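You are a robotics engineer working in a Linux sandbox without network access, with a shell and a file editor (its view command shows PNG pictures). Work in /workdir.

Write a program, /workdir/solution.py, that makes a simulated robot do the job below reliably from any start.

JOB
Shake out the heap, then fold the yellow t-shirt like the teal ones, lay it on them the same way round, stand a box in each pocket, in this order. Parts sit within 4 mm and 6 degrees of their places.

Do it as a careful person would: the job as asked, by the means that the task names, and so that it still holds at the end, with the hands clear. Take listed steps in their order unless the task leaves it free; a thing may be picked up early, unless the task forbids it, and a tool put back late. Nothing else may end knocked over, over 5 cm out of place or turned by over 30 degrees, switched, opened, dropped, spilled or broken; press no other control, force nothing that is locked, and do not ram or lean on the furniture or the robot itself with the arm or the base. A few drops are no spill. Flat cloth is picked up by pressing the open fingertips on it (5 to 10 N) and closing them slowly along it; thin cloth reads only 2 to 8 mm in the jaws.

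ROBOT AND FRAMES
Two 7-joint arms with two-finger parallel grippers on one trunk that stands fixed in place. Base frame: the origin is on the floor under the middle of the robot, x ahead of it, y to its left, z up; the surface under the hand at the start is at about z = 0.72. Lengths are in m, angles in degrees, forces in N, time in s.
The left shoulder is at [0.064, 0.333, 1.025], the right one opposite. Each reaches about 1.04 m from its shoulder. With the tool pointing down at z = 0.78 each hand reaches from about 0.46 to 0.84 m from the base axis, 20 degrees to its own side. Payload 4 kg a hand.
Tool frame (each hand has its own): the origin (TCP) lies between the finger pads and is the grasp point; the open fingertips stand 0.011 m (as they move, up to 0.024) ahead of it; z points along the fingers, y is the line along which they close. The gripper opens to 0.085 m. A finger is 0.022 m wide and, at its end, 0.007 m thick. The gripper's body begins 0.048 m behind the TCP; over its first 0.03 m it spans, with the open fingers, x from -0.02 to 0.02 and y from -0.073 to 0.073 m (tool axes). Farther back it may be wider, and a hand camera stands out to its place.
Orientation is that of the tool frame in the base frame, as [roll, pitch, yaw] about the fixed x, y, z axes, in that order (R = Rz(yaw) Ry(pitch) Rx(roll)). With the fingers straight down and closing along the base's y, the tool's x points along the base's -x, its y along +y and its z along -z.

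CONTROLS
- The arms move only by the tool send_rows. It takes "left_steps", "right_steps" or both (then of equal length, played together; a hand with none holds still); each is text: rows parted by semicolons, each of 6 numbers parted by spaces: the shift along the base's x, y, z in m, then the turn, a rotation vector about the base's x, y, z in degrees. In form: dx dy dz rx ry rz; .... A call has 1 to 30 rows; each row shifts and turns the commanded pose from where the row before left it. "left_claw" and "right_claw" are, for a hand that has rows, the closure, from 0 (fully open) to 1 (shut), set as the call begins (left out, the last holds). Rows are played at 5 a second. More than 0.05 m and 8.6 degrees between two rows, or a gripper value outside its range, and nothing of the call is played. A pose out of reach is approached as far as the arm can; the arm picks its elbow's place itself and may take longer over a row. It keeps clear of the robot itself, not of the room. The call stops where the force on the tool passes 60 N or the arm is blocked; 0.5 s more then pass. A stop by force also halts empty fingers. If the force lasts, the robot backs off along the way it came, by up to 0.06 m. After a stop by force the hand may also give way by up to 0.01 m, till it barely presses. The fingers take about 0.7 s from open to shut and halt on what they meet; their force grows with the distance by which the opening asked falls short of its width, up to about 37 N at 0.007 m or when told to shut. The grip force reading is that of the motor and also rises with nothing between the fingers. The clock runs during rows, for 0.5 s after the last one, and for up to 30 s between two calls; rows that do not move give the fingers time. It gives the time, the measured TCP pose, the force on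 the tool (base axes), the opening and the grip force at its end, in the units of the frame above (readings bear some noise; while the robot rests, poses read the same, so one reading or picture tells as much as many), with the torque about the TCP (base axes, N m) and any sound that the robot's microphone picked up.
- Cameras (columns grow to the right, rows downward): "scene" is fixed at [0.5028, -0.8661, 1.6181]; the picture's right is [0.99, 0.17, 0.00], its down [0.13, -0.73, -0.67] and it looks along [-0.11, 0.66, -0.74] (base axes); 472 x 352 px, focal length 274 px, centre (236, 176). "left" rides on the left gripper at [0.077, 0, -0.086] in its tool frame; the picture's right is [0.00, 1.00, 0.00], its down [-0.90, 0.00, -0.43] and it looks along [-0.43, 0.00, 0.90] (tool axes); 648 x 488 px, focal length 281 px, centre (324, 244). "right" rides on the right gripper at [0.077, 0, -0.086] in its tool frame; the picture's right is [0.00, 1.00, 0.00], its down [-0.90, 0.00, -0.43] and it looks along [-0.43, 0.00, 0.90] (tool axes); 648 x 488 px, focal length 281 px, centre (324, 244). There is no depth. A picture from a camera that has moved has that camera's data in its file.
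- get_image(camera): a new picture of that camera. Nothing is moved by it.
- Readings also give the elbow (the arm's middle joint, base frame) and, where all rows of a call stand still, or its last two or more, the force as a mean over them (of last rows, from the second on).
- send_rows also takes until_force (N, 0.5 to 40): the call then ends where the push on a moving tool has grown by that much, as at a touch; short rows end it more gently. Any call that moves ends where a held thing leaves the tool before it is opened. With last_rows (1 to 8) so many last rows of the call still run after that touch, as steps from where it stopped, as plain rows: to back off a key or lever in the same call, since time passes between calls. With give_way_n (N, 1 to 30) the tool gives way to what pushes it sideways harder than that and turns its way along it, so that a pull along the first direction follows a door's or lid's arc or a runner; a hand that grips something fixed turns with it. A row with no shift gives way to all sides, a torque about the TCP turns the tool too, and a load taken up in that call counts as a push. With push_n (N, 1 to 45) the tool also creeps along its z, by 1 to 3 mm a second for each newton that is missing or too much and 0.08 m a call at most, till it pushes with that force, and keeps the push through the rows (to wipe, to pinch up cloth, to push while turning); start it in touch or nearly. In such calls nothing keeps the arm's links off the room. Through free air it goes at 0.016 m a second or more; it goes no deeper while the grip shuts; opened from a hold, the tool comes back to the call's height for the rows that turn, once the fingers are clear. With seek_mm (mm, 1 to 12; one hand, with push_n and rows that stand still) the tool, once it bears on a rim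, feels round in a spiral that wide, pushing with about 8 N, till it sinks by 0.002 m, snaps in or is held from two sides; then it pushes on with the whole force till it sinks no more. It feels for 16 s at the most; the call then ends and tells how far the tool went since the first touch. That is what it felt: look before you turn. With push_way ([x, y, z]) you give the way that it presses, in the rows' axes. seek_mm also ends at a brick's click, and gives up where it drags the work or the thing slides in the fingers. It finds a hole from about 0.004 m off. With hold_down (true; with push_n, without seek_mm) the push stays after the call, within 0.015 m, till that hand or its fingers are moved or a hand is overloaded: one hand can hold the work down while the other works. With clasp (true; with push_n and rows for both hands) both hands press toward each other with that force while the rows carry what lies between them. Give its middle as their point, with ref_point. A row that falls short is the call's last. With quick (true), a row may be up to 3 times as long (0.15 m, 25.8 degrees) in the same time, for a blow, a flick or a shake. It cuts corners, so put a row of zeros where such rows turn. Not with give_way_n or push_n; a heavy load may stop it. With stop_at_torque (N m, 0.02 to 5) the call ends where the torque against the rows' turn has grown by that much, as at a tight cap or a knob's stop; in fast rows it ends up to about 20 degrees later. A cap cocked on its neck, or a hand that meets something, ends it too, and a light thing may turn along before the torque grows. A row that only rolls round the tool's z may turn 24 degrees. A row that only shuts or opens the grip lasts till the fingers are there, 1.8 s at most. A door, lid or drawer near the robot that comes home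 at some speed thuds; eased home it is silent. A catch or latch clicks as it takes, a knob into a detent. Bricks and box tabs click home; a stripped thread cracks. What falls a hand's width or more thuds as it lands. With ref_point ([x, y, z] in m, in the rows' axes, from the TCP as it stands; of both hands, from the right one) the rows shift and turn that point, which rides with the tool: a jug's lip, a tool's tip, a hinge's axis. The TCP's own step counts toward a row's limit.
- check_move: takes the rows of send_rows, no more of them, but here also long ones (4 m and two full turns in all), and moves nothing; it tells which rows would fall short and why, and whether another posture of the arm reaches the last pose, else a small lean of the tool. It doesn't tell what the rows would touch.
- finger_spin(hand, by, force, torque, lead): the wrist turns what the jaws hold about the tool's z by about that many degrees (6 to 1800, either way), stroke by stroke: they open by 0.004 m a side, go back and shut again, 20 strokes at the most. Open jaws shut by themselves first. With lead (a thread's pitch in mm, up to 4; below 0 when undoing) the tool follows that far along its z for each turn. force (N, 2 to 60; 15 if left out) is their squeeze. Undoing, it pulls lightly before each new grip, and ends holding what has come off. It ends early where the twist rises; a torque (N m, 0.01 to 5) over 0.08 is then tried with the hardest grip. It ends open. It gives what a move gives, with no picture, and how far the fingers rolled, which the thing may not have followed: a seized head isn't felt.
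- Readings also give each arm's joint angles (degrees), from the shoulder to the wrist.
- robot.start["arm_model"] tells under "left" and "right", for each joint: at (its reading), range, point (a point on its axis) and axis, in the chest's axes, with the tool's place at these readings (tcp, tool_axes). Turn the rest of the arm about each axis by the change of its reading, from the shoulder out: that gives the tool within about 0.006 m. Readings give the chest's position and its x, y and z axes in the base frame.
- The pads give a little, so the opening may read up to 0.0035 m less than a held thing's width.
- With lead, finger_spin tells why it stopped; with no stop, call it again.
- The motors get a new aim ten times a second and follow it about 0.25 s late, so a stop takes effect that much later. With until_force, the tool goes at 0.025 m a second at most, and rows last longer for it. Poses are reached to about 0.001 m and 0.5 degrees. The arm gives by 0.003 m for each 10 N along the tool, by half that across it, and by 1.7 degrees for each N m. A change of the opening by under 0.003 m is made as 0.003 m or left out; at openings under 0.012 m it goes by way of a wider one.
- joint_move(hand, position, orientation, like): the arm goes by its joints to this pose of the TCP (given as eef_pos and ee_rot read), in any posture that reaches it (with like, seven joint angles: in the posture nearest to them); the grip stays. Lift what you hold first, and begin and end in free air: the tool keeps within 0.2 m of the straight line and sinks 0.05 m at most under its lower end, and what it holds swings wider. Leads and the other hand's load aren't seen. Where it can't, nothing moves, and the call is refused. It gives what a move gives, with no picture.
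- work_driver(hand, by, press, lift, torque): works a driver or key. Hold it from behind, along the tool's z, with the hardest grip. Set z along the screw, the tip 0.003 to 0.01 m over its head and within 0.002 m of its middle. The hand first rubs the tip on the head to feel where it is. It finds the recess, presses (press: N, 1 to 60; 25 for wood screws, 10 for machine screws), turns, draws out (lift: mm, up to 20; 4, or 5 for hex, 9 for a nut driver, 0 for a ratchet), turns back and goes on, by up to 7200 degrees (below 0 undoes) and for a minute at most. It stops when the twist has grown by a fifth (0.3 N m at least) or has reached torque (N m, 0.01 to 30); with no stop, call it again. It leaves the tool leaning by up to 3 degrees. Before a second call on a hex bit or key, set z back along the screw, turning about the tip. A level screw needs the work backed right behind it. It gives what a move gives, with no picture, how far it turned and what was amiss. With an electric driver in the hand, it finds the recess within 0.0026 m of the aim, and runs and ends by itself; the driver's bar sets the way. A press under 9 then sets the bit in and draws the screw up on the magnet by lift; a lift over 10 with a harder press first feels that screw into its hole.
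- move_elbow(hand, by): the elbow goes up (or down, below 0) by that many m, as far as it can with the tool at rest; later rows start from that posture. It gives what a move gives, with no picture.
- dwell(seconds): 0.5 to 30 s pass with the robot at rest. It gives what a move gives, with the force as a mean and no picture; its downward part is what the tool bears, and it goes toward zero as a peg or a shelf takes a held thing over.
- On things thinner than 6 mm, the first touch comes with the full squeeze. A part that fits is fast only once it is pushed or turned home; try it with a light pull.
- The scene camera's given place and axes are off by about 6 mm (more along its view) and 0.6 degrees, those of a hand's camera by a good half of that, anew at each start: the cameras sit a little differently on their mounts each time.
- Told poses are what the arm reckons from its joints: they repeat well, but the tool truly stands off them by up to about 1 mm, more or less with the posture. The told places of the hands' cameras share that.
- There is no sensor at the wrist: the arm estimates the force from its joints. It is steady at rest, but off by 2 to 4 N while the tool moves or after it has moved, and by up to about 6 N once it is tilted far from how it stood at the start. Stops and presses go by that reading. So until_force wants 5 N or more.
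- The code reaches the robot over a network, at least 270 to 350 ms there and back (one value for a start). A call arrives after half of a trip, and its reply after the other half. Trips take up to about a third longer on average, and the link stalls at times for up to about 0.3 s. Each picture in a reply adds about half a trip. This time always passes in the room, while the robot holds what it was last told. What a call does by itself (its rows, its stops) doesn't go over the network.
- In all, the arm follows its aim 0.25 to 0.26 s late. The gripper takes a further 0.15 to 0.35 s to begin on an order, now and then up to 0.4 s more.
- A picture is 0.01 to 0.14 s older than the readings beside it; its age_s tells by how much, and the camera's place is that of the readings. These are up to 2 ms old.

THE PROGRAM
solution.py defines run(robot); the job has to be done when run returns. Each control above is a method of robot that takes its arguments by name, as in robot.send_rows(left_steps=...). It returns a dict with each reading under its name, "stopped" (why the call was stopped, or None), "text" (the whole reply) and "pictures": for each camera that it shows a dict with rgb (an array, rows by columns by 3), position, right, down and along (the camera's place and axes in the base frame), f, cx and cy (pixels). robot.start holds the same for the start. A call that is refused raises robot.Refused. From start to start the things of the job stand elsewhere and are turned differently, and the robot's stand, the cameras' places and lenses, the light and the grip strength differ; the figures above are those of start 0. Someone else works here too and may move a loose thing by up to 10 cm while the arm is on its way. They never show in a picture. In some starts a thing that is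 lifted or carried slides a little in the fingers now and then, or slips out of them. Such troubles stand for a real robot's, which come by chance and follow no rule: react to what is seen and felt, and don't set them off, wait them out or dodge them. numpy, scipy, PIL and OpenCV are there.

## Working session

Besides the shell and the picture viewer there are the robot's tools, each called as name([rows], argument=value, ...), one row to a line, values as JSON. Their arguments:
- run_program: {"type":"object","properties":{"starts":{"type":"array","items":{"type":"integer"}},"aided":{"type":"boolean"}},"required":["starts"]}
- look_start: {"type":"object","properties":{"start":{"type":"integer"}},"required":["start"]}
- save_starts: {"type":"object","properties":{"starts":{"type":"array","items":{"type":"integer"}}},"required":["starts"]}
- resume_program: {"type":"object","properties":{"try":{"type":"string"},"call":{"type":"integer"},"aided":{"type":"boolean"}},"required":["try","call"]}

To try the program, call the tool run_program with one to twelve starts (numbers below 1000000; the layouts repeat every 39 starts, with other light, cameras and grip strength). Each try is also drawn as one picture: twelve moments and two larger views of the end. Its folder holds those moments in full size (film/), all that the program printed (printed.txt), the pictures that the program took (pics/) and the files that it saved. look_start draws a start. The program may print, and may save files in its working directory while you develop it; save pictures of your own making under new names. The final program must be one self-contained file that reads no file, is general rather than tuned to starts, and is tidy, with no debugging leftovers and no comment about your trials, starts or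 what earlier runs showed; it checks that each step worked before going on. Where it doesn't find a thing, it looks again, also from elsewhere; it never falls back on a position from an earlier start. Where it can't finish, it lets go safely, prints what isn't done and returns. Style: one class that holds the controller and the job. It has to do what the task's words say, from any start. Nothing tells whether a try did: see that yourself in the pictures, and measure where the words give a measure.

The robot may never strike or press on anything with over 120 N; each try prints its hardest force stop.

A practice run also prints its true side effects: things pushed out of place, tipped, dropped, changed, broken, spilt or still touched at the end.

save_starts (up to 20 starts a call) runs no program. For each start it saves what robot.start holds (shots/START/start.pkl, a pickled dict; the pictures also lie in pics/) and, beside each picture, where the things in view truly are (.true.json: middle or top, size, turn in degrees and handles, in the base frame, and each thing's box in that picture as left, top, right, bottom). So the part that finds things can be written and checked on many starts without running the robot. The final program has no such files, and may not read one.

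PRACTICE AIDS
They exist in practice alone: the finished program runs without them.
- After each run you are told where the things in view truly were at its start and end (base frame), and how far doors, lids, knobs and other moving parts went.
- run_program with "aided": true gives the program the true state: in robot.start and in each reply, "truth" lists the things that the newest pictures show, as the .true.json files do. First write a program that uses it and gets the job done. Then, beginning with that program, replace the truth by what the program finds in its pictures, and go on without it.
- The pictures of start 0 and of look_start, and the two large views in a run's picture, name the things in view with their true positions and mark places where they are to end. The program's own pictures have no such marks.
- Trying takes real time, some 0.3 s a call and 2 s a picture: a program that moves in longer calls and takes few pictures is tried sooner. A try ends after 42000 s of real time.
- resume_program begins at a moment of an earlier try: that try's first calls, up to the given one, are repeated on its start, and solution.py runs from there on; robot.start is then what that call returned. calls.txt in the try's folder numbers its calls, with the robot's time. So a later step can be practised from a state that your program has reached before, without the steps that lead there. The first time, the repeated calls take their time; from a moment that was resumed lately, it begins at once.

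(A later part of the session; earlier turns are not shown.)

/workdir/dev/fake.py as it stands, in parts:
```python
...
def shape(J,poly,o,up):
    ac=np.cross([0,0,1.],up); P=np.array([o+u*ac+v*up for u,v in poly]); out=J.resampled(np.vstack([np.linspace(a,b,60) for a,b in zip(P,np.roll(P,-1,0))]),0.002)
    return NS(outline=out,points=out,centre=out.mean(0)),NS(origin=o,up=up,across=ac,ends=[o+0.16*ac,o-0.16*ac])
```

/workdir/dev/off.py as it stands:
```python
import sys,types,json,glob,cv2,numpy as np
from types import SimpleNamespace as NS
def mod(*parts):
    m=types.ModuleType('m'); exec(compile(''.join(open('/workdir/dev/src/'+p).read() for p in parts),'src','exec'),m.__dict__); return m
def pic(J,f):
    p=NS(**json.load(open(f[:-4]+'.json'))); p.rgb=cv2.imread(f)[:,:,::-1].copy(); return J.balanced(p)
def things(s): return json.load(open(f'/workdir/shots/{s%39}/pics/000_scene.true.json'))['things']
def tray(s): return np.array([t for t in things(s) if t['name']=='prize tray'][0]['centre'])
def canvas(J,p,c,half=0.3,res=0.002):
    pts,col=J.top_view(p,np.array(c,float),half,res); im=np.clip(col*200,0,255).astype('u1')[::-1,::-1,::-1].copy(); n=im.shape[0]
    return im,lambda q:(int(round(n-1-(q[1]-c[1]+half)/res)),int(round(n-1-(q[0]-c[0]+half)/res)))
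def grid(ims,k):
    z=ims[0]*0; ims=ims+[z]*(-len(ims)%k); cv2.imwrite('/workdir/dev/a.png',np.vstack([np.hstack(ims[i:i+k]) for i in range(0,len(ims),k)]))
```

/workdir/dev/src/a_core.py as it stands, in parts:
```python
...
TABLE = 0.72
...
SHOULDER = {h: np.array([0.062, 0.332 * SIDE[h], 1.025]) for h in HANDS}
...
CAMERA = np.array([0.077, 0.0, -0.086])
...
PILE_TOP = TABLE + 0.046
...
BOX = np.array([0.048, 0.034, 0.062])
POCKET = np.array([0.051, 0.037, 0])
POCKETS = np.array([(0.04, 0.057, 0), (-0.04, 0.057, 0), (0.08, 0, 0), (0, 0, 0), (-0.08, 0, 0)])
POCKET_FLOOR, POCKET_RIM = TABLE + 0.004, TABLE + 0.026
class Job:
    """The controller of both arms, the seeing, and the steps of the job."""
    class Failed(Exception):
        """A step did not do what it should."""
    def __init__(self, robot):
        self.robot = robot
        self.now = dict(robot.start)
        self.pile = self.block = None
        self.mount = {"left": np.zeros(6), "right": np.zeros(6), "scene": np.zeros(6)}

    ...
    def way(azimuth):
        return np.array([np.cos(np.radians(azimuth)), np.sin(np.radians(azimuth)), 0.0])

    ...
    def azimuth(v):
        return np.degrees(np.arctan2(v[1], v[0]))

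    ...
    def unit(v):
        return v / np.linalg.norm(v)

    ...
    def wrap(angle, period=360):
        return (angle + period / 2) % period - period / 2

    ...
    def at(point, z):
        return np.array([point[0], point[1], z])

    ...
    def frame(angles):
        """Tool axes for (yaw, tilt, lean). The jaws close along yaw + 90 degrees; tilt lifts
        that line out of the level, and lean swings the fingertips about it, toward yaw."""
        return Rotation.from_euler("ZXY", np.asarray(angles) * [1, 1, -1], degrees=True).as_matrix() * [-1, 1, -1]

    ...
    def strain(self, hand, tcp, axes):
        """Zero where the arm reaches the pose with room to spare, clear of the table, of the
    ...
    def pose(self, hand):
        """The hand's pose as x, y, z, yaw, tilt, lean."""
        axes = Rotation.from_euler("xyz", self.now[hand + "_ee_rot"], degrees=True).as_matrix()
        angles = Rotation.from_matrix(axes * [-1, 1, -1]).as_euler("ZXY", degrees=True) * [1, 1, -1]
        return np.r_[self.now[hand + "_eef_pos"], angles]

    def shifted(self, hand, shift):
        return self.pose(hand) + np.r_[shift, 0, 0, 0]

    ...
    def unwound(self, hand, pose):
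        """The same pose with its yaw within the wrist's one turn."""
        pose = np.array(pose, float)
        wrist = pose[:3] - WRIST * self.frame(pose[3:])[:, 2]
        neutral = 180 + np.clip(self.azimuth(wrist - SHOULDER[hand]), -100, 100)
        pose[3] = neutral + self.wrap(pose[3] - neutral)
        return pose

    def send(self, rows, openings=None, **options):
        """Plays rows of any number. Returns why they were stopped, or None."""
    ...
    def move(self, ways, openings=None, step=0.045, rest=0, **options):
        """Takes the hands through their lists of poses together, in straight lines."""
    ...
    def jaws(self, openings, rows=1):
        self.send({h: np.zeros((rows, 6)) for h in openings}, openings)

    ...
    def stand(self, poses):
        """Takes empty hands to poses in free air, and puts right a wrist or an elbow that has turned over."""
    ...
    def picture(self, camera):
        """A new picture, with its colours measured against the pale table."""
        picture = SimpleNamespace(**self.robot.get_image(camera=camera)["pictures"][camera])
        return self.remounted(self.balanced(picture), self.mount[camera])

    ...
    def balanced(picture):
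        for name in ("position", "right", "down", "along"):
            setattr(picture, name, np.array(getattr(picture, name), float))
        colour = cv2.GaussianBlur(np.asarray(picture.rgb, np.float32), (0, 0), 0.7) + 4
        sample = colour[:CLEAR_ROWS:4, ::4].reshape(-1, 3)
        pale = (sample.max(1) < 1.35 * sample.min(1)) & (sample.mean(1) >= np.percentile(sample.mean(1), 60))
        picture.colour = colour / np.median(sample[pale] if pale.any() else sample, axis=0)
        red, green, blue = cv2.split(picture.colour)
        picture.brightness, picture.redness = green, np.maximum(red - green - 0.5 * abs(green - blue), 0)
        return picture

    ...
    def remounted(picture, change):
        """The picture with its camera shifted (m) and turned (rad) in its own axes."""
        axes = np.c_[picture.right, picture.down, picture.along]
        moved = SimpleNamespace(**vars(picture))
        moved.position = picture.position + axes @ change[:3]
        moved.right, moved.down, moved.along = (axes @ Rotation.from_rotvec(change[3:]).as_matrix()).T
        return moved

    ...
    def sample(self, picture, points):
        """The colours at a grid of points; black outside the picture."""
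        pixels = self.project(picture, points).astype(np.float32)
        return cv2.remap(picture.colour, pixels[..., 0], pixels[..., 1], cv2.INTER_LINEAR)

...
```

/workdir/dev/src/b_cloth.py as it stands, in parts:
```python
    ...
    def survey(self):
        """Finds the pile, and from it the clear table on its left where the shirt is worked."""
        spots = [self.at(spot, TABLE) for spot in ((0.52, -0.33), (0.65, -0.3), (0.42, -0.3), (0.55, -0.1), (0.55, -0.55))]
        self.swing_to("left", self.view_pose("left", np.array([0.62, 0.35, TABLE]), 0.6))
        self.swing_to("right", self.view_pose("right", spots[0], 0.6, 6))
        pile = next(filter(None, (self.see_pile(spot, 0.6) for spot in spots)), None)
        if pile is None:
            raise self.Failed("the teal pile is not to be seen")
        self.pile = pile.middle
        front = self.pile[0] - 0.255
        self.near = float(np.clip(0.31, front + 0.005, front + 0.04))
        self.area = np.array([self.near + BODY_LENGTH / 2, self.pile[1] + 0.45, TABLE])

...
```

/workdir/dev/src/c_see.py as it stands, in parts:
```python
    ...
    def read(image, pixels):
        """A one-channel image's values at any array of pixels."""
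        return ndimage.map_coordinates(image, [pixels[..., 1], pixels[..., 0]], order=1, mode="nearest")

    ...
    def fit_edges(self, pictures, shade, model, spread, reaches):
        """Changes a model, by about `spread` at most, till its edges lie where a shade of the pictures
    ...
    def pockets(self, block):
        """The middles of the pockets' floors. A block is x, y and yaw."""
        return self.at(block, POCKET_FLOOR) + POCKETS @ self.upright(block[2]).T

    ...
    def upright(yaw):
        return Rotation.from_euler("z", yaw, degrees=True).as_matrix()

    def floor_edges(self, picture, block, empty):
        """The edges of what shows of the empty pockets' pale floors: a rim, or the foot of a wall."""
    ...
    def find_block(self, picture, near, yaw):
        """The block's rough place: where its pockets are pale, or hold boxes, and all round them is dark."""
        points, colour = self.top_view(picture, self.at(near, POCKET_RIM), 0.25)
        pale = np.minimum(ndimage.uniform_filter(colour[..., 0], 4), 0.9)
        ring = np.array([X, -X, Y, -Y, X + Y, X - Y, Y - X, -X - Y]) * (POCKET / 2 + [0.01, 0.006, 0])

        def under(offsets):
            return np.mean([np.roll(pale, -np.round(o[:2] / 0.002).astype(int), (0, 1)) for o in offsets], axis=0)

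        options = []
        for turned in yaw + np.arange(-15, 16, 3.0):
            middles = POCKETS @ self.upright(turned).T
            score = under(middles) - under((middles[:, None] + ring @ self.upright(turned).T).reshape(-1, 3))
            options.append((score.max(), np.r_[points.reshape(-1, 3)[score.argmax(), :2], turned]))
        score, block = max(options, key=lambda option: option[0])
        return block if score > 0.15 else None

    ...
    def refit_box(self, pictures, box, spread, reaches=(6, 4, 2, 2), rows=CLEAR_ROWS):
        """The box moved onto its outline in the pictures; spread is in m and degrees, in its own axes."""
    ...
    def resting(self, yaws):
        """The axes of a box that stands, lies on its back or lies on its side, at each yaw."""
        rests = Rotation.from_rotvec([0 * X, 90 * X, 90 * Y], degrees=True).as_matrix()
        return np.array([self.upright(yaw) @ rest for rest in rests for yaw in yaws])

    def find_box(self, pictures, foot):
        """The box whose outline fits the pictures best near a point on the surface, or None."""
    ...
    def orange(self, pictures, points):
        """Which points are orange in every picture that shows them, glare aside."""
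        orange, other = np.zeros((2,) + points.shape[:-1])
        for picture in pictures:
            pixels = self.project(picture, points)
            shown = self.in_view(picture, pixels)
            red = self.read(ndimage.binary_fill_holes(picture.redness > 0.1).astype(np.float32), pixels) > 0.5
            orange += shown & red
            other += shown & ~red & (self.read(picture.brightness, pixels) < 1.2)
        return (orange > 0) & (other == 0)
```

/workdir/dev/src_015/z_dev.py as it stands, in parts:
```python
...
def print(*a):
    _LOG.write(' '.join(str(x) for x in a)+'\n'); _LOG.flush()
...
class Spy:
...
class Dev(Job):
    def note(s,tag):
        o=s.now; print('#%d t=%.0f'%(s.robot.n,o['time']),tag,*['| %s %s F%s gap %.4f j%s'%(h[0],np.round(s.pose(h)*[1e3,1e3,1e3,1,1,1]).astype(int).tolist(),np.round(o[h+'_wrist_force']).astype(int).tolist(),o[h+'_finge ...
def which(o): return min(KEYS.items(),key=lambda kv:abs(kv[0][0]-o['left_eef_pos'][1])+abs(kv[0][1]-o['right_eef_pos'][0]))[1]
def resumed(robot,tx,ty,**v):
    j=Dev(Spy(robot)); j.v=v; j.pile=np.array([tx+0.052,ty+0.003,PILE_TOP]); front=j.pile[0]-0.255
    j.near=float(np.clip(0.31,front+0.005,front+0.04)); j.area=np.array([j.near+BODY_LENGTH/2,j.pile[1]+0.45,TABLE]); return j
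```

View /workdir/dev/a.png

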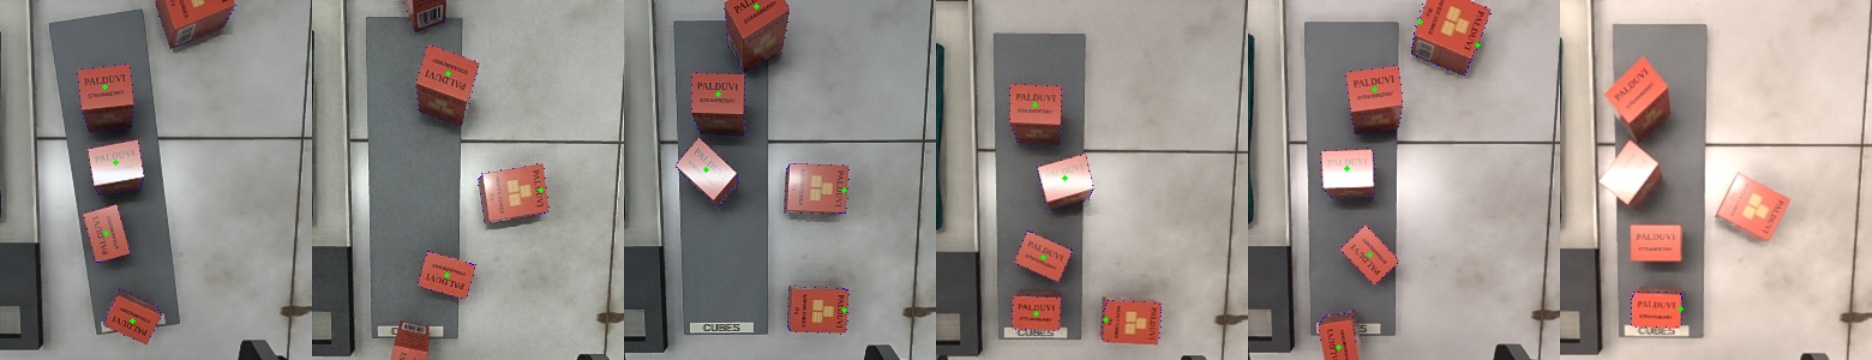

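```bash
cd /workdir/dev; cat > p3.py <<'E'
from off import *
M=mod('a_core.py','c_see.py'); J=M.Job(NS(start={})); ims=[]
for s in (12,10):
    t=tray(s); fs=sorted(glob.glob(f'../runs/009_start{s}/pics/*right.png'))[2:5]; ps=[pic(J,f) for f in fs]
    print(J.find_block(ps[1],t-[0.1,0,0],-90)-[t[0],t[1],0],[J.sample(ps[1],np.array([[[t[0]-x,t[1]+y,.74]]])).round(2) for x,y in ((.163,0),(.163,.04),(.1,.2))])
    ims.append(ps[1].rgb[:300,:,::-1])
grid(ims,2)
E
python3 p3.py
```

```text
[-2.14e-01  3.00e-02 -9.00e+01] [array([[[0.72, 0.72, 0.69]]], dtype=float32), array([[[0.33, 0.33, 0.35]]], dtype=float32), array([[[1.04, 1.1 , 1.11]]], dtype=float32)]
[-1.62000000e-01  2.22044605e-16 -9.00000000e+01] [array([[[0.7 , 0.7 , 0.67]]], dtype=float32), array([[[0.31, 0.32, 0.33]]], dtype=float32), array([[[1.09, 1.09, 1.1 ]]], dtype=float32)]
```

View /workdir/dev/a.png

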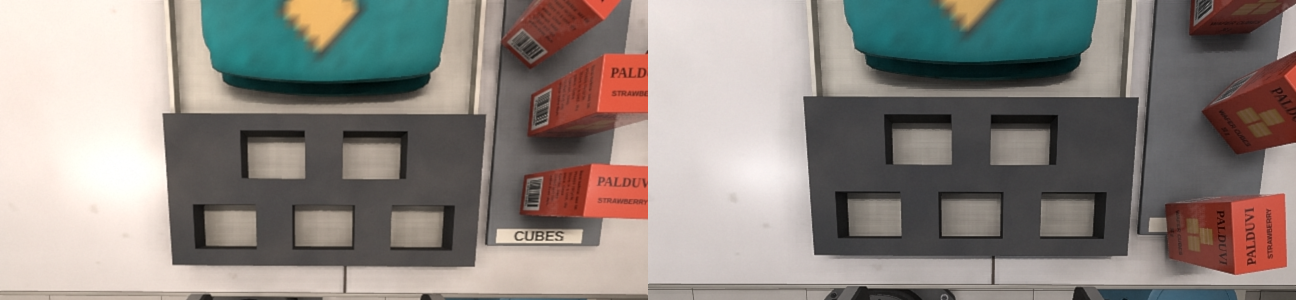

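```bash
cd /workdir/dev; python3 - <<'E'
p='src/c_see.py'; s=open(p).read()
a=s.index("        ring = np.array([X, -X, Y, -Y, X + Y"); b=s.index("            options.append((score.max(), np.r_[points")
s=s[:a]+'''
        def beside(image, offset):
            return np.roll(image, -np.round(offset[:2] / 0.002).astype(int), (0, 1))

        options = []
        for turned in yaw + np.arange(-15, 16, 3.0):
            axes = self.upright(turned)
            hole = np.min([pale - (beside(pale, d) + beside(pale, -d)) / 2 for d in (axes * (POCKET / 2 + 0.009)).T[:2]], 0)
            score = np.sum([np.minimum(beside(hole, middle), 0.25) for middle in POCKETS @ axes.T], 0)
            score = ndimage.uniform_filter(score, 5)
'''+s[b:]
s=s.replace("return block if score > 0.15 else None","return block if score > 0.8 else None")
s=s.replace('''        """Which points are orange in every picture that shows them, glare aside."""''','''        """Which points are orange in every picture that shows them, glare aside, and in two at least."""''')
s=s.replace('''            orange += shown & red
            other += shown & ~red & (self.read(picture.brightness, pixels) < 1.2)
        return (orange > 0) & (other == 0)''','''            glare = self.read(picture.brightness, pixels) > 1.12
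            orange += shown * np.maximum(red, 0.5 * glare)
            other += shown & ~red & ~glare
            reds |= shown & red
        return reds & (orange > 1) & (other == 0)''')
s=s.replace('''        orange, other = np.zeros((2,) + points.shape[:-1])
''','''        orange, other = np.zeros((2,) + points.shape[:-1])
        reds = orange > 0
''')
open(p,'w').write(s)
E
cat > src/d_boxes.py <<'E'

    # ------------------------------------------------------------------ looking at pockets and boxes

    def look(self, target, offset, yaw=180):
        """A picture of the target by the right hand's camera, from about that offset and at about that yaw."""
        grids = np.meshgrid(np.arange(30, 331, 15.0), np.arange(-45, 46, 5.0), np.arange(-60, 46, 5.0), [0, 0.04, 0.08, 0.14])
        *angles, drawn = (g.ravel() for g in grids)
        angles = np.transpose(angles)
        axes = self.frame(angles)
        camera = target + offset + drawn[:, None] * self.unit(self.at(SHOULDER["right"] + 0.45 * X - target, 0) + 1e-6)
        ray = ((target - camera)[:, None] @ axes)[:, 0]
        down, across = np.degrees(np.arctan2(ray[:, :2], ray[:, 2:])).T
        tcp = camera - axes @ CAMERA
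        cost = (10 * self.strain("right", tcp, axes) + abs(down + 8) + 0.4 * abs(across) + 300 * drawn
                + 0.15 * abs(angles[:, 0] - yaw) + 0.2 * np.hypot(angles[:, 1], angles[:, 2]))
        self.stand({"right": np.c_[tcp, angles][np.argmin(cost)]})
        return self.picture("right")

    def calibrate(self):
        """Finds the block, and from differently turned pictures of it, how the camera sits on the hand."""
        yaw = self.azimuth(self.collar) - 90
        near = self.at(self.pile - 0.19 * self.collar, POCKET_RIM)
        for height in (0.26, 0.34, 0.42):
            block = self.find_block(self.look(near, height * Z), near, yaw)
            if block is None:
                continue
            near = self.pockets(block).mean(0)
            pictures = [self.look(near, np.array([0.03, y, 0.22]), turn) for y, turn in ((0.07, 255), (0, 180), (-0.07, 105))]
            change, share = self.fit_edges(
                pictures, "brightness", lambda c, p: self.floor_edges(self.remounted(p, c[3:]), block + c[:3], slice(None)),
                np.array([0.005, 0.005, 3] + [0.004] * 3 + [0.006] * 3), (12, 8, 5, 3, 2))
            self.note(f"calib {(block + change[:3]).round(4)} {change[3:].round(4)} {share:.2f}")
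            if share > 0.7:
                self.block, self.mount["right"] = block + change[:3], change[3:]
                return
        raise self.Failed("the pockets are not to be seen")

    def see_pockets(self):
        """Checks the block's place. Returns the pictures, and which pockets hold a box as they should."""
        for _ in range(2):
            pictures = [self.look(self.pockets(self.block).mean(0), np.array([0.02, y, 0.26])) for y in (0.06, -0.06)]
            empty = ~self.orange(pictures, self.pockets(self.block) + 0.03 * Z)
            change, share = self.fit_edges(pictures, "brightness", lambda c, p: self.floor_edges(p, self.block + c, empty),
                                           np.array([0.002, 0.002, 1]), (3, 2))
            self.note(f"pockets {empty.astype(int)} {change.round(4)} {share:.2f}")
            if not empty.any() or (share > 0.45 and np.linalg.norm(change[:2]) < 0.002):
                break
            block = self.find_block(pictures[0], self.block, self.block[2])
            if block is not None:
                empty = ~self.orange(pictures, self.pockets(block) + 0.03 * Z)
                self.block = block + self.fit_edges(pictures, "brightness", lambda c, p: self.floor_edges(p, block + c, empty),
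                                                    np.array([0.005, 0.005, 3]), (6, 4, 2))[0]
        return pictures, np.array([not e and self.sits(pictures, floor) for e, floor in zip(empty, self.pockets(self.block))])

    def sits(self, pictures, floor):
        place = SimpleNamespace(centre=floor + BOX[2] / 2 * Z, axes=self.upright(self.block[2]))
        box = self.refit_box(pictures, place, [0.003] * 3 + [2] * 3)
        turn = np.degrees(Rotation.from_matrix(place.axes.T @ box.axes).magnitude())
        self.note(f"sits {((box.centre - place.centre) * 1e3).round(1)} {turn:.1f} {box.share:.2f}")
        return box.share > 0.5 and np.linalg.norm(box.centre - place.centre) < 0.006 and turn < 6

    def ground(self, seated):
        """Points 2 mm apart on the table, the tray, the pile and the boxes that are in their pockets."""
        points = self.pile - [0.35, 0.55, 0] + 0.002 * np.stack([*np.mgrid[:360, :520], np.zeros((360, 520))], -1)
        axes, heights = self.upright(self.block[2]), np.full(points.shape[:2], TABLE)
        things = [(self.at(self.block, 0) + 0.163 * axes[:, 1], (0.25, 0.39), POCKET_RIM), (self.pile, (0.21, 0.25), PILE_TOP + 0.04)]
        things += [(floor, BOX[:2], POCKET_FLOOR + BOX[2]) for floor in self.pockets(self.block)[seated]]
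        for middle, size, top in things:
            heights[(abs((points - middle) @ axes[:, :2]) < np.array(size) / 2).all(-1)] = top
        points[..., 2] = heights
        return points

    def loose(self, pictures, ground):
        """Where on the ground loose boxes are, and a point under each."""
        raised = ndimage.maximum_filter(ground[..., 2] == POCKET_FLOOR + BOX[2], 11)
        covered = self.orange(pictures, ground + 0.02 * Z) & ~raised
        depth, feet = ndimage.gaussian_filter(0.002 * ndimage.distance_transform_edt(covered), 2), []
        while depth.max() > 0.008:
            feet.append(ground.reshape(-1, 3)[depth.argmax()])
            depth[np.linalg.norm((ground - feet[-1])[..., :2], axis=-1) < 0.036] = 0
        return covered, feet

    def survey_boxes(self, pictures, ground):
        """Looks for loose boxes to the tray's right, and failing that on it and to its left."""
        for y in (-0.24, 0, 0.26):
            row = self.at(self.pile + [-0.07, y, 0], TABLE)
            pictures = pictures + [self.look(row + 0.09 * x * X, np.array([0.03 * x, side, 0.46]))
                                   for x, side in ((-1, -0.05), (0, 0.09), (1, -0.05))]
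            covered, feet = self.loose(pictures, ground)
            if feet:
                return covered, sorted(feet, key=lambda foot: (-foot[2], foot[0]))
        raise self.Failed("no box is to be seen for the empty pockets")

    def see_box(self, foot, ground):
        """The box near a point, or None, and the ground that its neighbours cover."""
        pictures = [self.look(foot + 0.03 * Z, np.array([x, y, 0.24])) for x, y in ((-0.03, 0.09), (0.0, -0.09))]
        covered, feet = self.loose(pictures, ground)
        feet = [f for f in feet if np.linalg.norm((f - foot)[:2]) < 0.035]
        return (self.find_box(pictures, feet[0]) if feet else None), covered

    # ------------------------------------------------------------------ handling boxes

    def tool_for(self, box, grasp):
        """The TCP and the tool's axes that go with a box's pose, for a grasp in the box's frame."""
        return box.centre + (box.axes @ grasp.tcp[..., None])[..., 0], box.axes @ grasp.axes

    @staticmethod
    def as_pose(tcp, axes):
        return np.r_[tcp, Rotation.from_matrix(axes * [-1, 1, -1]).as_euler("ZXY", degrees=True) * [1, 1, -1]]

    def grasps(self):
        """All grasps near an end of a box, across its width or its depth."""
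        angles = np.array([(yaw, 0, lean) for yaw in (0, 90, 180, 270) for lean in range(-174, 181, 6)], float)
        axes = self.frame(angles)
        end = np.where(abs(angles[:, 2:]) > 90, -Z, Z)
        return SimpleNamespace(tcp=end * (BOX[2] / 2 - 0.017) - 0.012 * axes[..., 2], axes=axes,
                               width=abs(axes[..., 1]) @ BOX, lean=np.minimum(abs(angles[:, 2]), 180 - abs(angles[:, 2])))

    def hindrance(self, box, grasps, play, heights):
        """For each grasp of a box, a cost that is zero where the arm reaches it and the hand, its jaws
        open by that much play, touches nothing."""
        tcp, axes = self.tool_for(box, grasps)
        finger = np.array([(x, s * y, z) for x in (-0.011, 0, 0.011) for s in (1, -1)
                           for y, z in ((0.002, 0.02), (0.007, 0.02), (0.008, 0), (0.012, -0.017), (0.026, -0.03))])
        body = [(x, y, -0.048) for x in (-0.02, 0.02) for y in np.linspace(-0.073, 0.073, 7)]
        body += [0.044 * self.way(a) + z * Z for a in range(0, 360, 45) for z in (-0.08, -0.12, -0.16)]
        body += [CAMERA + [x, y, z] for x in (-0.02, 0.02) for y in (-0.03, 0, 0.03) for z in (-0.02, 0.02)]
        spread = np.sign(finger * Y) * (grasps.width[:, None, None] + play) / 2
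        points = tcp[:, None] + np.hstack([finger + spread, np.tile(body, (len(tcp), 1, 1))]) @ axes.transpose(0, 2, 1)
        depth = np.maximum(heights(points) + 0.001 - points[..., 2], 0).max(1)
        aloft = np.c_[tcp[:, :2], np.full(len(tcp), CARRY_HEIGHT)]
        return 1000 * depth + self.strain("right", tcp, axes) + self.strain("right", aloft, axes)

    def goals(self, seated, heights):
        """Where a box may be put: into a pocket, or else on clear table, standing or lying, to be taken anew."""
        goals = [SimpleNamespace(centre=floor + BOX[2] / 2 * Z, axes=self.upright(self.block[2] + turn), cost=3 * k, pocket=True)
                 for k, floor in enumerate(self.pockets(self.block)) if not seated[k] for turn in (0, 180)
                 if heights(floor) <= POCKET_RIM]
        around = np.array([r * self.way(a) for r in (0.02, 0.05, 0.07) for a in range(0, 360, 20)])
        spots = [self.at(self.pile + [x, y, 0], TABLE) for y in (-0.33, -0.39) for x in np.arange(-0.2, 0.11, 0.05)]
        spots = [spot for spot in spots if heights(spot + around).max() == TABLE]
        for spot in sorted(spots, key=lambda spot: abs(np.linalg.norm((spot - SHOULDER["right"])[:2]) - 0.47))[:3]:
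            goals += [SimpleNamespace(centre=spot + abs(axes[2]) @ BOX / 2 * Z, axes=axes, pocket=False,
                                      cost=100 + 100 * (axes[2, 2] < 0.5) + 0.02 * abs(self.wrap(self.azimuth(axes[:, 0]) + 90, 180)))
                      for axes in self.resting(range(0, 360, 30))]
        return goals

    def plan_box(self, box, covered, ground, seated):
        """The best (cost, grasp, goal) for a box."""
        own = (abs((ground + 0.02 * Z - box.centre) @ box.axes) < BOX / 2 + 0.006).all(-1)
        others = ndimage.binary_opening(covered & ~own, iterations=3)
        tops = ndimage.maximum_filter(ground[..., 2] + 0.072 * others, 3)

        def heights(points):
            cells = np.clip(np.round((points - ground[0, 0])[..., :2] / 0.002).astype(int), 0, np.array(tops.shape) - 1)
            return tops[cells[..., 0], cells[..., 1]]

        grasps, options = self.grasps(), []
        taking = (30 * self.hindrance(box, grasps, 0.008, heights) + 0.4 * grasps.lean
                  + np.minimum(5 * self.hindrance(box, grasps, 0.02, heights), 30))
        for goal in self.goals(seated, heights):
            costs = taking + 30 * self.hindrance(goal, grasps, 0.008, heights) + goal.cost
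            for k in np.argsort(costs)[:3]:
                grasp = SimpleNamespace(tcp=grasps.tcp[k], axes=grasps.axes[k], width=grasps.width[k])
                ends = [self.unwound("right", self.aloft(self.as_pose(*self.tool_for(b, grasp)))) for b in (box, goal)]
                path = np.linspace(*ends, 7)
                cost = (costs[k] + 3 * self.strain("right", path[:, :3], self.frame(path[:, 3:])).max()
                        + 0.04 * sum(abs(end[3] - 180) for end in ends))
                options.append((cost, grasp, goal))
        return min(options, key=lambda option: option[0], default=(np.inf, None, None))

    @staticmethod
    def aloft(pose):
        return np.r_[pose[:2], CARRY_HEIGHT, pose[3:]]

    def see_held(self, grasp):
        """The grasp as it truly is, from how the box shows between the fingers."""
        pose = self.pose("right")
        axes = self.frame(pose[3:]) @ grasp.axes.T
        closing = abs(grasp.axes[:, 1])
        spread = np.r_[0.006 - 0.005 * closing, 0.7 + 8 * closing]
        box = self.refit_box([self.picture("right")], SimpleNamespace(centre=pose[:3] - axes @ grasp.tcp, axes=axes),
                             spread, (36, 18, 8, 4, 3), rows=410)
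        seen = SimpleNamespace(tcp=(pose[:3] - box.centre) @ box.axes, axes=box.axes.T @ self.frame(pose[3:]), width=grasp.width)
        self.note(f"held {((seen.tcp - grasp.tcp) * 1e3).round(1)} {Rotation.from_matrix(seen.axes @ grasp.axes.T).as_rotvec(degrees=True).round(1)} "
                  f"{box.share:.2f} grip {self.now['right_grip_force']}")
        if box.share < 0.4:
            raise self.Failed("the box is not held as it should be")
        return seen

    def feel_down(self, pose):
        """Goes down to a pose, or till something is touched. Returns by how much it stays above it."""
        for _ in range(2):
            self.move({"right": [pose]}, step=0.005, until_force=7)
            self.note(f"felt {self.now['stopped']}")
            if self.pose("right")[2] - pose[2] < 0.004 or self.now["right_wrist_force"][2] > 4:
                break
        return self.pose("right")[2] - pose[2]

    def take_box(self, box, grasp):
        """Looks at the box once more from just above it, grips it lightly and lifts it."""
        up = box.axes[:, np.argmax(abs(box.axes[2]))]
        back = np.r_[0.05 * up * np.sign(up[2]), 0, 0, 0]
        pose = self.as_pose(*self.tool_for(box, grasp))
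        self.stand({"right": self.aloft(pose + back)})
        self.go({"right": [pose + back]}, {"right": grasp.width + 0.016}, rest=1)
        seen = self.refit_box([self.picture("right")], box, [0.002] * 3 + [1] * 3, (14, 8, 4, 3), rows=410)
        self.note(f"hover {((seen.centre - box.centre) * 1e3).round(1)} {seen.share:.2f}")
        if seen.share < 0.45 or np.linalg.norm(seen.centre - box.centre) > 0.007:
            raise self.Failed("the box is no longer where it was")
        pose[:2] += (seen.centre - box.centre)[:2]
        self.go({"right": [pose + back / 1.6]})
        if self.feel_down(pose) > 0.005:
            raise self.Failed("something is in the fingers' way")
        self.jaws({"right": grasp.width - SQUEEZE})
        self.jaws({"right": grasp.width - SQUEEZE}, rows=2)
        self.gripping = True
        self.go({"right": [pose + back / 2, self.aloft(pose + back)]}, step=0.03)
        return self.see_held(grasp)

    def put_box(self, goal, grasp):
        """Lowers the held box onto its goal, feeling for the pocket if it lands on the rim, and lets go."""
        self.go({"right": [self.aloft(self.as_pose(*self.tool_for(goal, grasp)))]}, step=0.035)
        clear = np.r_[0, 0, POCKET_RIM - POCKET_FLOOR + 0.006, 0, 0, 0]
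        for _ in range(3):
            self.go({"right": [self.as_pose(*self.tool_for(goal, grasp)) + 1.4 * clear]}, step=0.025, rest=1)
            grasp = self.see_held(grasp)
            pose = self.as_pose(*self.tool_for(goal, grasp))
            self.go({"right": [pose + clear]}, step=0.01, rest=1)
            self.note(f"aim {((self.pose('right') - pose - clear)[:3] * 1e3).round(1)}")
            above = self.feel_down(pose - 0.1 * clear)
            if goal.pocket and above > 0.016:
                self.send({"right": np.zeros((2, 6))}, push_n=8, seek_mm=4, push_way=[0, 0, -1])
                self.note(f"seek {((self.pose('right') - pose)[:3] * 1e3).round(1)} {self.now['stopped']} {self.now['text'][-300:]}")
                above = self.feel_down(self.shifted("right", (pose[2] - 0.003 - self.pose("right")[2]) * Z))
            self.note(f"above {above:.4f}")
            if above < (0.007 if goal.pocket else 0.012):
                return self.free_box(grasp)
            self.go({"right": [self.shifted("right", (pose[2] + 1.4 * clear[2] - self.pose("right")[2]) * Z)]})
        raise self.Failed("the box would not go down into its place")

    def free_box(self, grasp):
        self.jaws({"right": grasp.width + 0.01})
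        self.gripping = False
        self.go({"right": [self.aloft(self.pose("right"))]}, step=0.025)

    def move_box(self, box, grasp, goal):
        """Takes a box to its goal. If that fails with the box in hand, puts it back where it was."""
        try:
            self.put_box(goal, self.take_box(box, grasp))
        except self.Failed as trouble:
            print(trouble)
            self.move({"right": [self.aloft(self.pose("right"))]}, step=0.025)
            if self.gripping and self.now["right_grip_force"] > 6:
                pose = self.as_pose(*self.tool_for(box, grasp))
                self.move({"right": [self.aloft(pose), pose + np.r_[0.04 * Z, 0, 0, 0]]}, step=0.03)
                self.feel_down(pose)
                self.free_box(grasp)
            self.gripping = False

    def fill_pockets(self):
        self.calibrate()
        for _ in range(20):
            pictures, seated = self.see_pockets()
            if seated.all():
                return
            ground = self.ground(seated)
            covered, feet = self.survey_boxes(pictures, ground)
            options = []
            for foot in feet:
                box, near = self.see_box(foot, ground)
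                if box:
                    options.append((*self.plan_box(box, covered | near, ground, seated), box))
                    self.report(box, *options[-1][:3])
                    if options[-1][0] < 100:
                        break
            cost, grasp, goal, box = min(options, key=lambda option: option[0], default=(np.inf,) * 4)
            if cost < 600:
                self.move_box(box, grasp, goal)
        raise self.Failed("not every pocket holds a box")
E
sed -i 's/^POCKET_FLOOR, POCKET_RIM = .*/&\nCARRY_HEIGHT = TABLE + 0.165\nSQUEEZE = 0.003             # by this much the jaws are asked to close on a box, which is easily crushed/; s/        self.pile = self.block = None/        self.pile = self.collar = self.block = None\n        self.gripping = False/' src/a_core.py
sed -i 's/        self.pile = pile.middle$/        self.pile, self.collar = pile.middle, pile.up/' src/b_cloth.py
python3 - <<'E'
p='/workdir/dev/src/z_dev.py'; s=open(p).read()
s=s.replace("def which(o)","""    def report(s,box,cost,grasp,goal):
        T=[t for t in s.robot.truth or [] if t['name']=='wafer cube box']; e=''
        if T: q=min(T,key=lambda q:np.linalg.norm(q['centre']-box.centre)); e='err %s yaw %d truetilt %d'%(((box.centre-q['centre'])*1e3).round(1),s.wrap(s.azimuth(box.axes[:,0])-q['yaw'],180),q['tilt'])
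        print('box',box.centre.round(3),'tilt %d share %.2f'%(np.degrees(np.arccos(box.axes[2,2])),box.share),e,'cost %.0f'%cost,*([] if goal is None else ['pocket' if goal.pocket else 'spot',grasp.width,*[np.round(s.as_pose(*s.tool_for(b,grasp))*[1e3,1e3,1e3,1,1,1]).astype(int).tolist() for b in (box,goal)]]))
def which(o)""")
s=s.replace("j.v=v; j.pile=","j.v=v; j.collar=X; j.pile=").replace("if o[h+'_finger_gap']<0.07]","if o[h+'_finger_gap']<0.075]")
open(p,'w').write(s)
E
cat > p4.py <<'E'
from off import *
from scipy.spatial.transform import Rotation as R
import time
M=mod('a_core.py','b_cloth.py','c_see.py','d_boxes.py'); 
for s in (12,10):
    J=M.Job(NS(start={})); t=tray(s); fs=sorted(glob.glob(f'../runs/009_start{s}/pics/*right.png'))[2:5]; ps=[pic(J,f) for f in fs]
    print([(J.find_block(p,t-[0.1,0,0],-90)-[t[0],t[1],0]).round(3) for p in ps[1:]])
for s in map(int,sys.argv[1:]):
    J=M.Job(NS(start={})); t=tray(s); J.pile=np.array([t[0]+.057,t[1],M.PILE_TOP]); J.block=np.array([t[0]-.1634,t[1],-90]); seated=np.zeros(5,bool)
    B=[NS(centre=np.array(q['centre']),axes=J.upright(q['yaw'])@(R.from_rotvec([90,0,0],degrees=True).as_matrix() if q['tilt']>80 else np.eye(3))) for q in things(s) if q['name']=='wafer cube box']
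    B.sort(key=lambda b:b.centre[0]); log=[]; t0=time.time()
    for it in range(12):
        if not B: break
        g=J.ground(seated); cov=np.any([(abs((g+[0,0,.02]-b.centre)@b.axes)<M.BOX/2+.003).all(-1) for b in B],0); o=[]
        for i,b in enumerate(B):
            o.append((*J.plan_box(b,cov,g,seated),i))
            if o[-1][0]<100: break
        c,gr,go,i=min(o,key=lambda o:o[0]); P=[J.as_pose(*J.tool_for(b,gr)) for b in (B[i],go)]
        log.append('%s%d(%d,%d,w%d)'%('P' if go.pocket else 'S',c,P[0][5],P[1][5],gr.width*1e3))
        if go.pocket: seated[np.linalg.norm(J.pockets(J.block)-go.centre,axis=1).argmin()]=True; B.pop(i)
        else: B[i]=go
    print(s,*log,'%.0fs'%(time.time()-t0))
E
nproc; python3 p4.py 5 6 7 21 24 2 11 31
```

```text
2
[array([ -0.164,   0.   , -90.   ]), array([-1.62e-01, -8.00e-03, -9.00e+01])]
[array([-1.6e-01, -2.0e-03, -9.0e+01]), array([-1.58e-01, -1.40e-02, -9.00e+01])]
5 P1(0,0,w48) P7(0,0,w34) P6(0,0,w48) P9(0,0,w48) S218(-66,-65,w47) S220(-65,-65,w47) S220(-65,-65,w47) S220(-65,-65,w47) S220(-65,-65,w47) S220(-65,-65,w47) S220(-65,-65,w47) S220(-65,-65,w47) 5s
6 P2(0,0,w48) P5(6,5,w48) P10(12,12,w48) P14(12,12,w48) P26(17,17,w48) 2s
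7 P3(0,0,w48) P3(0,0,w48) P6(0,0,w48) P14(6,5,w48) S134(29,-59,w48) P15(5,5,w48) 3s
21 P0(0,0,w48) P3(0,0,w48) P6(0,0,w48) P9(0,0,w48) S140(11,-78,w48) P14(0,0,w48) 5s
24 P1(0,0,w48) P3(0,0,w48) P9(-5,-5,w48) S117(-59,30,w48) P10(0,0,w48) S133(29,-59,w48) P14(0,0,w48) 6s
2 P0(0,0,w48) P3(0,0,w48) P6(0,0,w48) P9(0,0,w48) P19(0,0,w34) 2s
11 P0(0,0,w48) P3(0,0,w48) P8(0,0,w48) P9(0,0,w48) P12(0,0,w48) 2s
31 P5(6,5,w48) P8(6,5,w48) P13(12,12,w48) P28(29,29,w34) P22(18,17,w48) 2s/workdir/dev/p4.py:16: UserWarning: Gimbal lock detected. Setting third angle to zero since it is not possible to uniquely determine all angles.
  o.append((*J.plan_box(b,cov,g,seated),i))
```

```bash
cd /workdir/dev; python3 - <<'E'
p='src/d_boxes.py'; s=open(p).read()
a=s.index("    @staticmethod\n    def as_pose"); b=s.index("    def grasps(self)")
s=s[:a]+s[b:]
s=s.replace('''        for goal in self.goals(seated, heights):
            costs = taking + 30 * self.hindrance(goal, grasps, 0.008, heights) + goal.cost
''','''        goals = self.goals(seated, heights)
        putting = [30 * self.hindrance(goal, grasps, 0.008, heights) for goal in goals]
        for goal, there in zip(goals, putting):
            better = [costs for other, costs in zip(goals, putting) if other.cost < goal.cost - 50]
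            costs = taking + there + goal.cost + ((there + np.min(better, axis=0)).min() if better else 0)
''')
s=s.replace('''
                                      cost=100 + 100 * (axes[2, 2] < 0.5) + 0.02 * abs(self.wrap(self.azimuth(axes[:, 0]) + 90, 180)))''','''
                                      cost=100 + 100 * (axes[2, 2] < 0.5))''')
open(p,'w').write(s)
p='src/a_core.py'; s=open(p).read()
s=s.replace('''        axes = Rotation.from_euler("xyz", self.now[hand + "_ee_rot"], degrees=True).as_matrix()
        angles = Rotation.from_matrix(axes * [-1, 1, -1]).as_euler("ZXY", degrees=True) * [1, 1, -1]
        return np.r_[self.now[hand + "_eef_pos"], angles]
''','''        axes = Rotation.from_euler("xyz", self.now[hand + "_ee_rot"], degrees=True).as_matrix()
        return self.as_pose(self.now[hand + "_eef_pos"], axes)
''')
s=s.replace('''    @staticmethod
    def finger_drop''','''    @staticmethod
    def as_pose(tcp, axes):
        """The TCP and the tool's axes as x, y, z, yaw, tilt, lean."""
        angles = np.arctan2([-axes[0, 1], axes[2, 1], -axes[2, 0]], [axes[1, 1], np.hypot(*axes[:2, 1]), -axes[2, 2]])
        return np.r_[tcp, np.degrees(angles)]

    @staticmethod
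    def finger_drop''')
open(p,'w').write(s)
E
python3 p4.py 5 10 12 13 18 21 30 34 | cut -c1-170
cat > src/x3.py <<'E'
def run(robot):
    j=Dev(Spy(robot)); j.v={}
    try: j.survey(); j.fill_pockets(); j.see_pockets()
    except j.Failed as e: print('FAILED',e)
    j.note('end')
E
./mk.sh a_core.py b_cloth.py c_see.py d_boxes.py z_dev.py x3.py; cd ..; python3 -c "
import numpy as np,sys; sys.path.insert(0,'dev'); from off import *; J=mod('a_core.py').Job(NS(start={})); print(J.as_pose(np.zeros(3),J.frame([130,20,-50])))"
```

```text
[array([ -0.164,   0.   , -90.   ]), array([-1.62e-01, -8.00e-03, -9.00e+01])]
[array([-1.6e-01, -2.0e-03, -9.0e+01]), array([-1.58e-01, -1.40e-02, -9.00e+01])]
5 P1(0,0,w48) P7(0,0,w34) P6(0,0,w48) P9(0,0,w48) S217(-66,-66,w47) S138(17,-72,w48) P14(0,0,w48) 3s
10 P3(0,0,w48) P4(0,0,w48) P6(0,0,w48) P9(0,0,w48) S169(11,-78,w48) P14(0,0,w48) 2s
12 P0(0,0,w48) P3(0,0,w48) P8(0,0,w48) P10(0,0,w48) S135(23,-66,w48) P14(0,0,w48) 3s
13 P0(0,0,w48) P3(0,0,w48) P10(6,6,w48) P15(0,0,w34) S142(5,-84,w48) P14(0,0,w48) 4s
18 P1(0,0,w48) P3(0,0,w48) P6(0,0,w48) P11(0,0,w48) S137(17,-72,w48) P14(0,0,w48) 2s
21 P0(0,0,w48) P3(0,0,w48) P6(0,0,w48) P9(0,0,w48) S139(11,-78,w48) P14(0,0,w48) 3s
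30 P2(0,0,w48) P3(0,0,w48) P9(6,6,w48) P12(6,6,w48) S138(17,-72,w48) P15(6,6,w48) 3s
34 P0(0,0,w48) P3(0,0,w48) P6(0,0,w48) P10(0,0,w48) S134(23,-66,w48) P14(0,0,w48) 3s
[  0.   0.   0. 130.  20. -50.]
```

run_program(starts=[7,6], aided=true)

```text
start 7: the program ran to its end; ended at 928 s after 487 calls; force stops 0; side effects: cubes on the floor; picture: runs/016_start7/film.png
truly, at the start (base frame, m): yellow t-shirt middle [0.708, 0.423, 0.752], its own corners (two of the hem, then the upper outer ends) [[0.705, 0.343, 0.721], [0.704, 0.416, 0.721], [0.811, 0.463, 0.721], [0.626, 0.375, 0.721]], the middle of its top edge [0.739, 0.504, 0.725], 20% lying open; wafer cube box middle [0.27, -0.57, 0.756], turned -13.0 degrees; wafer cube box middle [0.358, -0.609, 0.757], turned 75.0 degrees; wafer cube box middle [0.536, -0.608, 0.757], turned 72.0 degrees; wafer cube box middle [0.44, -0.68, 0.737], turned -170.0 degrees; wafer cube box middle [0.635, -0.583, 0.755], turned 21.0 degrees; cubes board middle [0.45, -0.575, 0.723], turned -90.0 degrees; folded teal t-shirt middle [0.517, -0.378, 0.755], turned -90.0 degrees; folded teal t-shirt middle [0.52, -0.382, 0.734], turned -90.0 degrees; prize tray middle [0.46, -0.38, 0.733], turned -90.0 degrees; strawberry wafer multipack middle [0.801, -0.606, 0.977], turned 87.0 degrees; pandan wafer multipack middle [0.801, -0.609, 0.889], turned 87.0 degrees; left full carton flap middle [0.534, -0.905, 1.122], turned to 243.0 degrees (shut 0.0, open 190.0); near empty carton flap middle [0.779, -0.285, 1.004], turned to 212.0 degrees (shut 0.0, open 190.0); strawberry wafer multipack middle [0.867, -0.608, 0.977], turned 87.0 degrees; strawberry wafer multipack middle [0.867, -0.615, 0.889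], turned 87.0 degrees
truly, at the end (base frame, m): yellow t-shirt middle [0.708, 0.423, 0.752], its own corners (two of the hem, then the upper outer ends) [[0.705, 0.343, 0.721], [0.704, 0.416, 0.721], [0.811, 0.463, 0.721], [0.626, 0.375, 0.721]], the middle of its top edge [0.739, 0.504, 0.725], 20% lying open; wafer cube box middle [0.353, -0.418, 0.755], turned 90.0 degrees; wafer cube box middle [0.354, -0.339, 0.755], turned 90.0 degrees; wafer cube box middle [0.274, -0.457, 0.763], turned 78.0 degrees; wafer cube box middle [0.043, -0.515, 0.017], turned -170.0 degrees; wafer cube box middle [0.635, -0.583, 0.755], turned 21.0 degrees; prize tray middle [0.458, -0.38, 0.733], turned -90.0 degrees; cubes board middle [0.45, -0.575, 0.723], turned -90.0 degrees; folded teal t-shirt middle [0.515, -0.378, 0.755], turned -90.0 degrees; folded teal t-shirt middle [0.518, -0.382, 0.734], turned -91.0 degrees
truly, parts that move: left full carton flap turns from 0 (shut) to 190 (open) degrees: 243 at the start, 243 to 243 on the way, 243 at the end; near empty carton flap turns from 0 (shut) to 190 (open) degrees: 212 at the start, 212 to 212 on the way, 212 at the end

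start 6: the program ran to its end; ended at 707 s after 406 calls; force stops 0; side effects: cubes on the floor; picture: runs/016_start6/film.png
truly, at the start (base frame, m): yellow t-shirt middle [0.674, 0.443, 0.752], its own corners (two of the hem, then the upper outer ends) [[0.704, 0.369, 0.721], [0.673, 0.435, 0.721], [0.752, 0.521, 0.721], [0.619, 0.366, 0.721]], the middle of its top edge [0.67, 0.53, 0.725], 21% lying open; wafer cube box middle [0.258, -0.601, 0.757], turned 153.0 degrees; wafer cube box middle [0.339, -0.578, 0.757], turned 79.0 degrees; wafer cube box middle [0.408, -0.596, 0.757], turned -90.0 degrees; wafer cube box middle [0.478, -0.634, 0.757], turned -107.0 degrees; wafer cube box middle [0.54, -0.601, 0.757], turned -92.0 degrees; strawberry wafer multipack middle [0.751, -0.606, 0.977], turned 87.0 degrees; pandan wafer multipack middle [0.751, -0.609, 0.889], turned 87.0 degrees; cubes board middle [0.402, -0.596, 0.723], turned -92.0 degrees; folded teal t-shirt middle [0.467, -0.378, 0.755], turned -90.0 degrees; strawberry wafer multipack middle [0.817, -0.608, 0.977], turned 87.0 degrees; folded teal t-shirt middle [0.47, -0.382, 0.734], turned -90.0 degrees; near empty carton flap middle [0.729, -0.285, 1.004], turned to 212.0 degrees (shut 0.0, open 190.0); pandan wafer multipack middle [0.738, -0.82, 0.889], turned 87.0 degrees; prize tray middle [0.41, -0.38, 0.733], turned -90.0 degrees; strawberry wafer multipack middle [0.883, -0.614, 0.977], turned 87.0 degrees
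truly, at the end (base frame, m): yellow t-shirt middle [0.674, 0.443, 0.752], its own corners (two of the hem, then the upper outer ends) [[0.704, 0.369, 0.721], [0.673, 0.435, 0.721], [0.752, 0.521, 0.721], [0.619, 0.366, 0.721]], the middle of its top edge [0.67, 0.53, 0.725], 21% lying open; wafer cube box middle [0.305, -0.42, 0.755], turned 90.0 degrees; wafer cube box middle [0.305, -0.339, 0.755], turned 90.0 degrees; wafer cube box middle [-0.177, -0.616, 0.017], turned -161.0 degrees; wafer cube box middle [0.227, -0.458, 0.763], turned -82.0 degrees; wafer cube box middle [0.246, -0.3, 0.755], turned 90.0 degrees; prize tray middle [0.41, -0.38, 0.733], turned -90.0 degrees; cubes board middle [0.402, -0.596, 0.723], turned -92.0 degrees; folded teal t-shirt middle [0.467, -0.378, 0.755], turned -90.0 degrees; folded teal t-shirt middle [0.47, -0.382, 0.734], turned -90.0 degrees
truly, parts that move: near empty carton flap turns from 0 (shut) to 190 (open) degrees: 212 at the start, 212 to 212 on the way, 212 at the end
```

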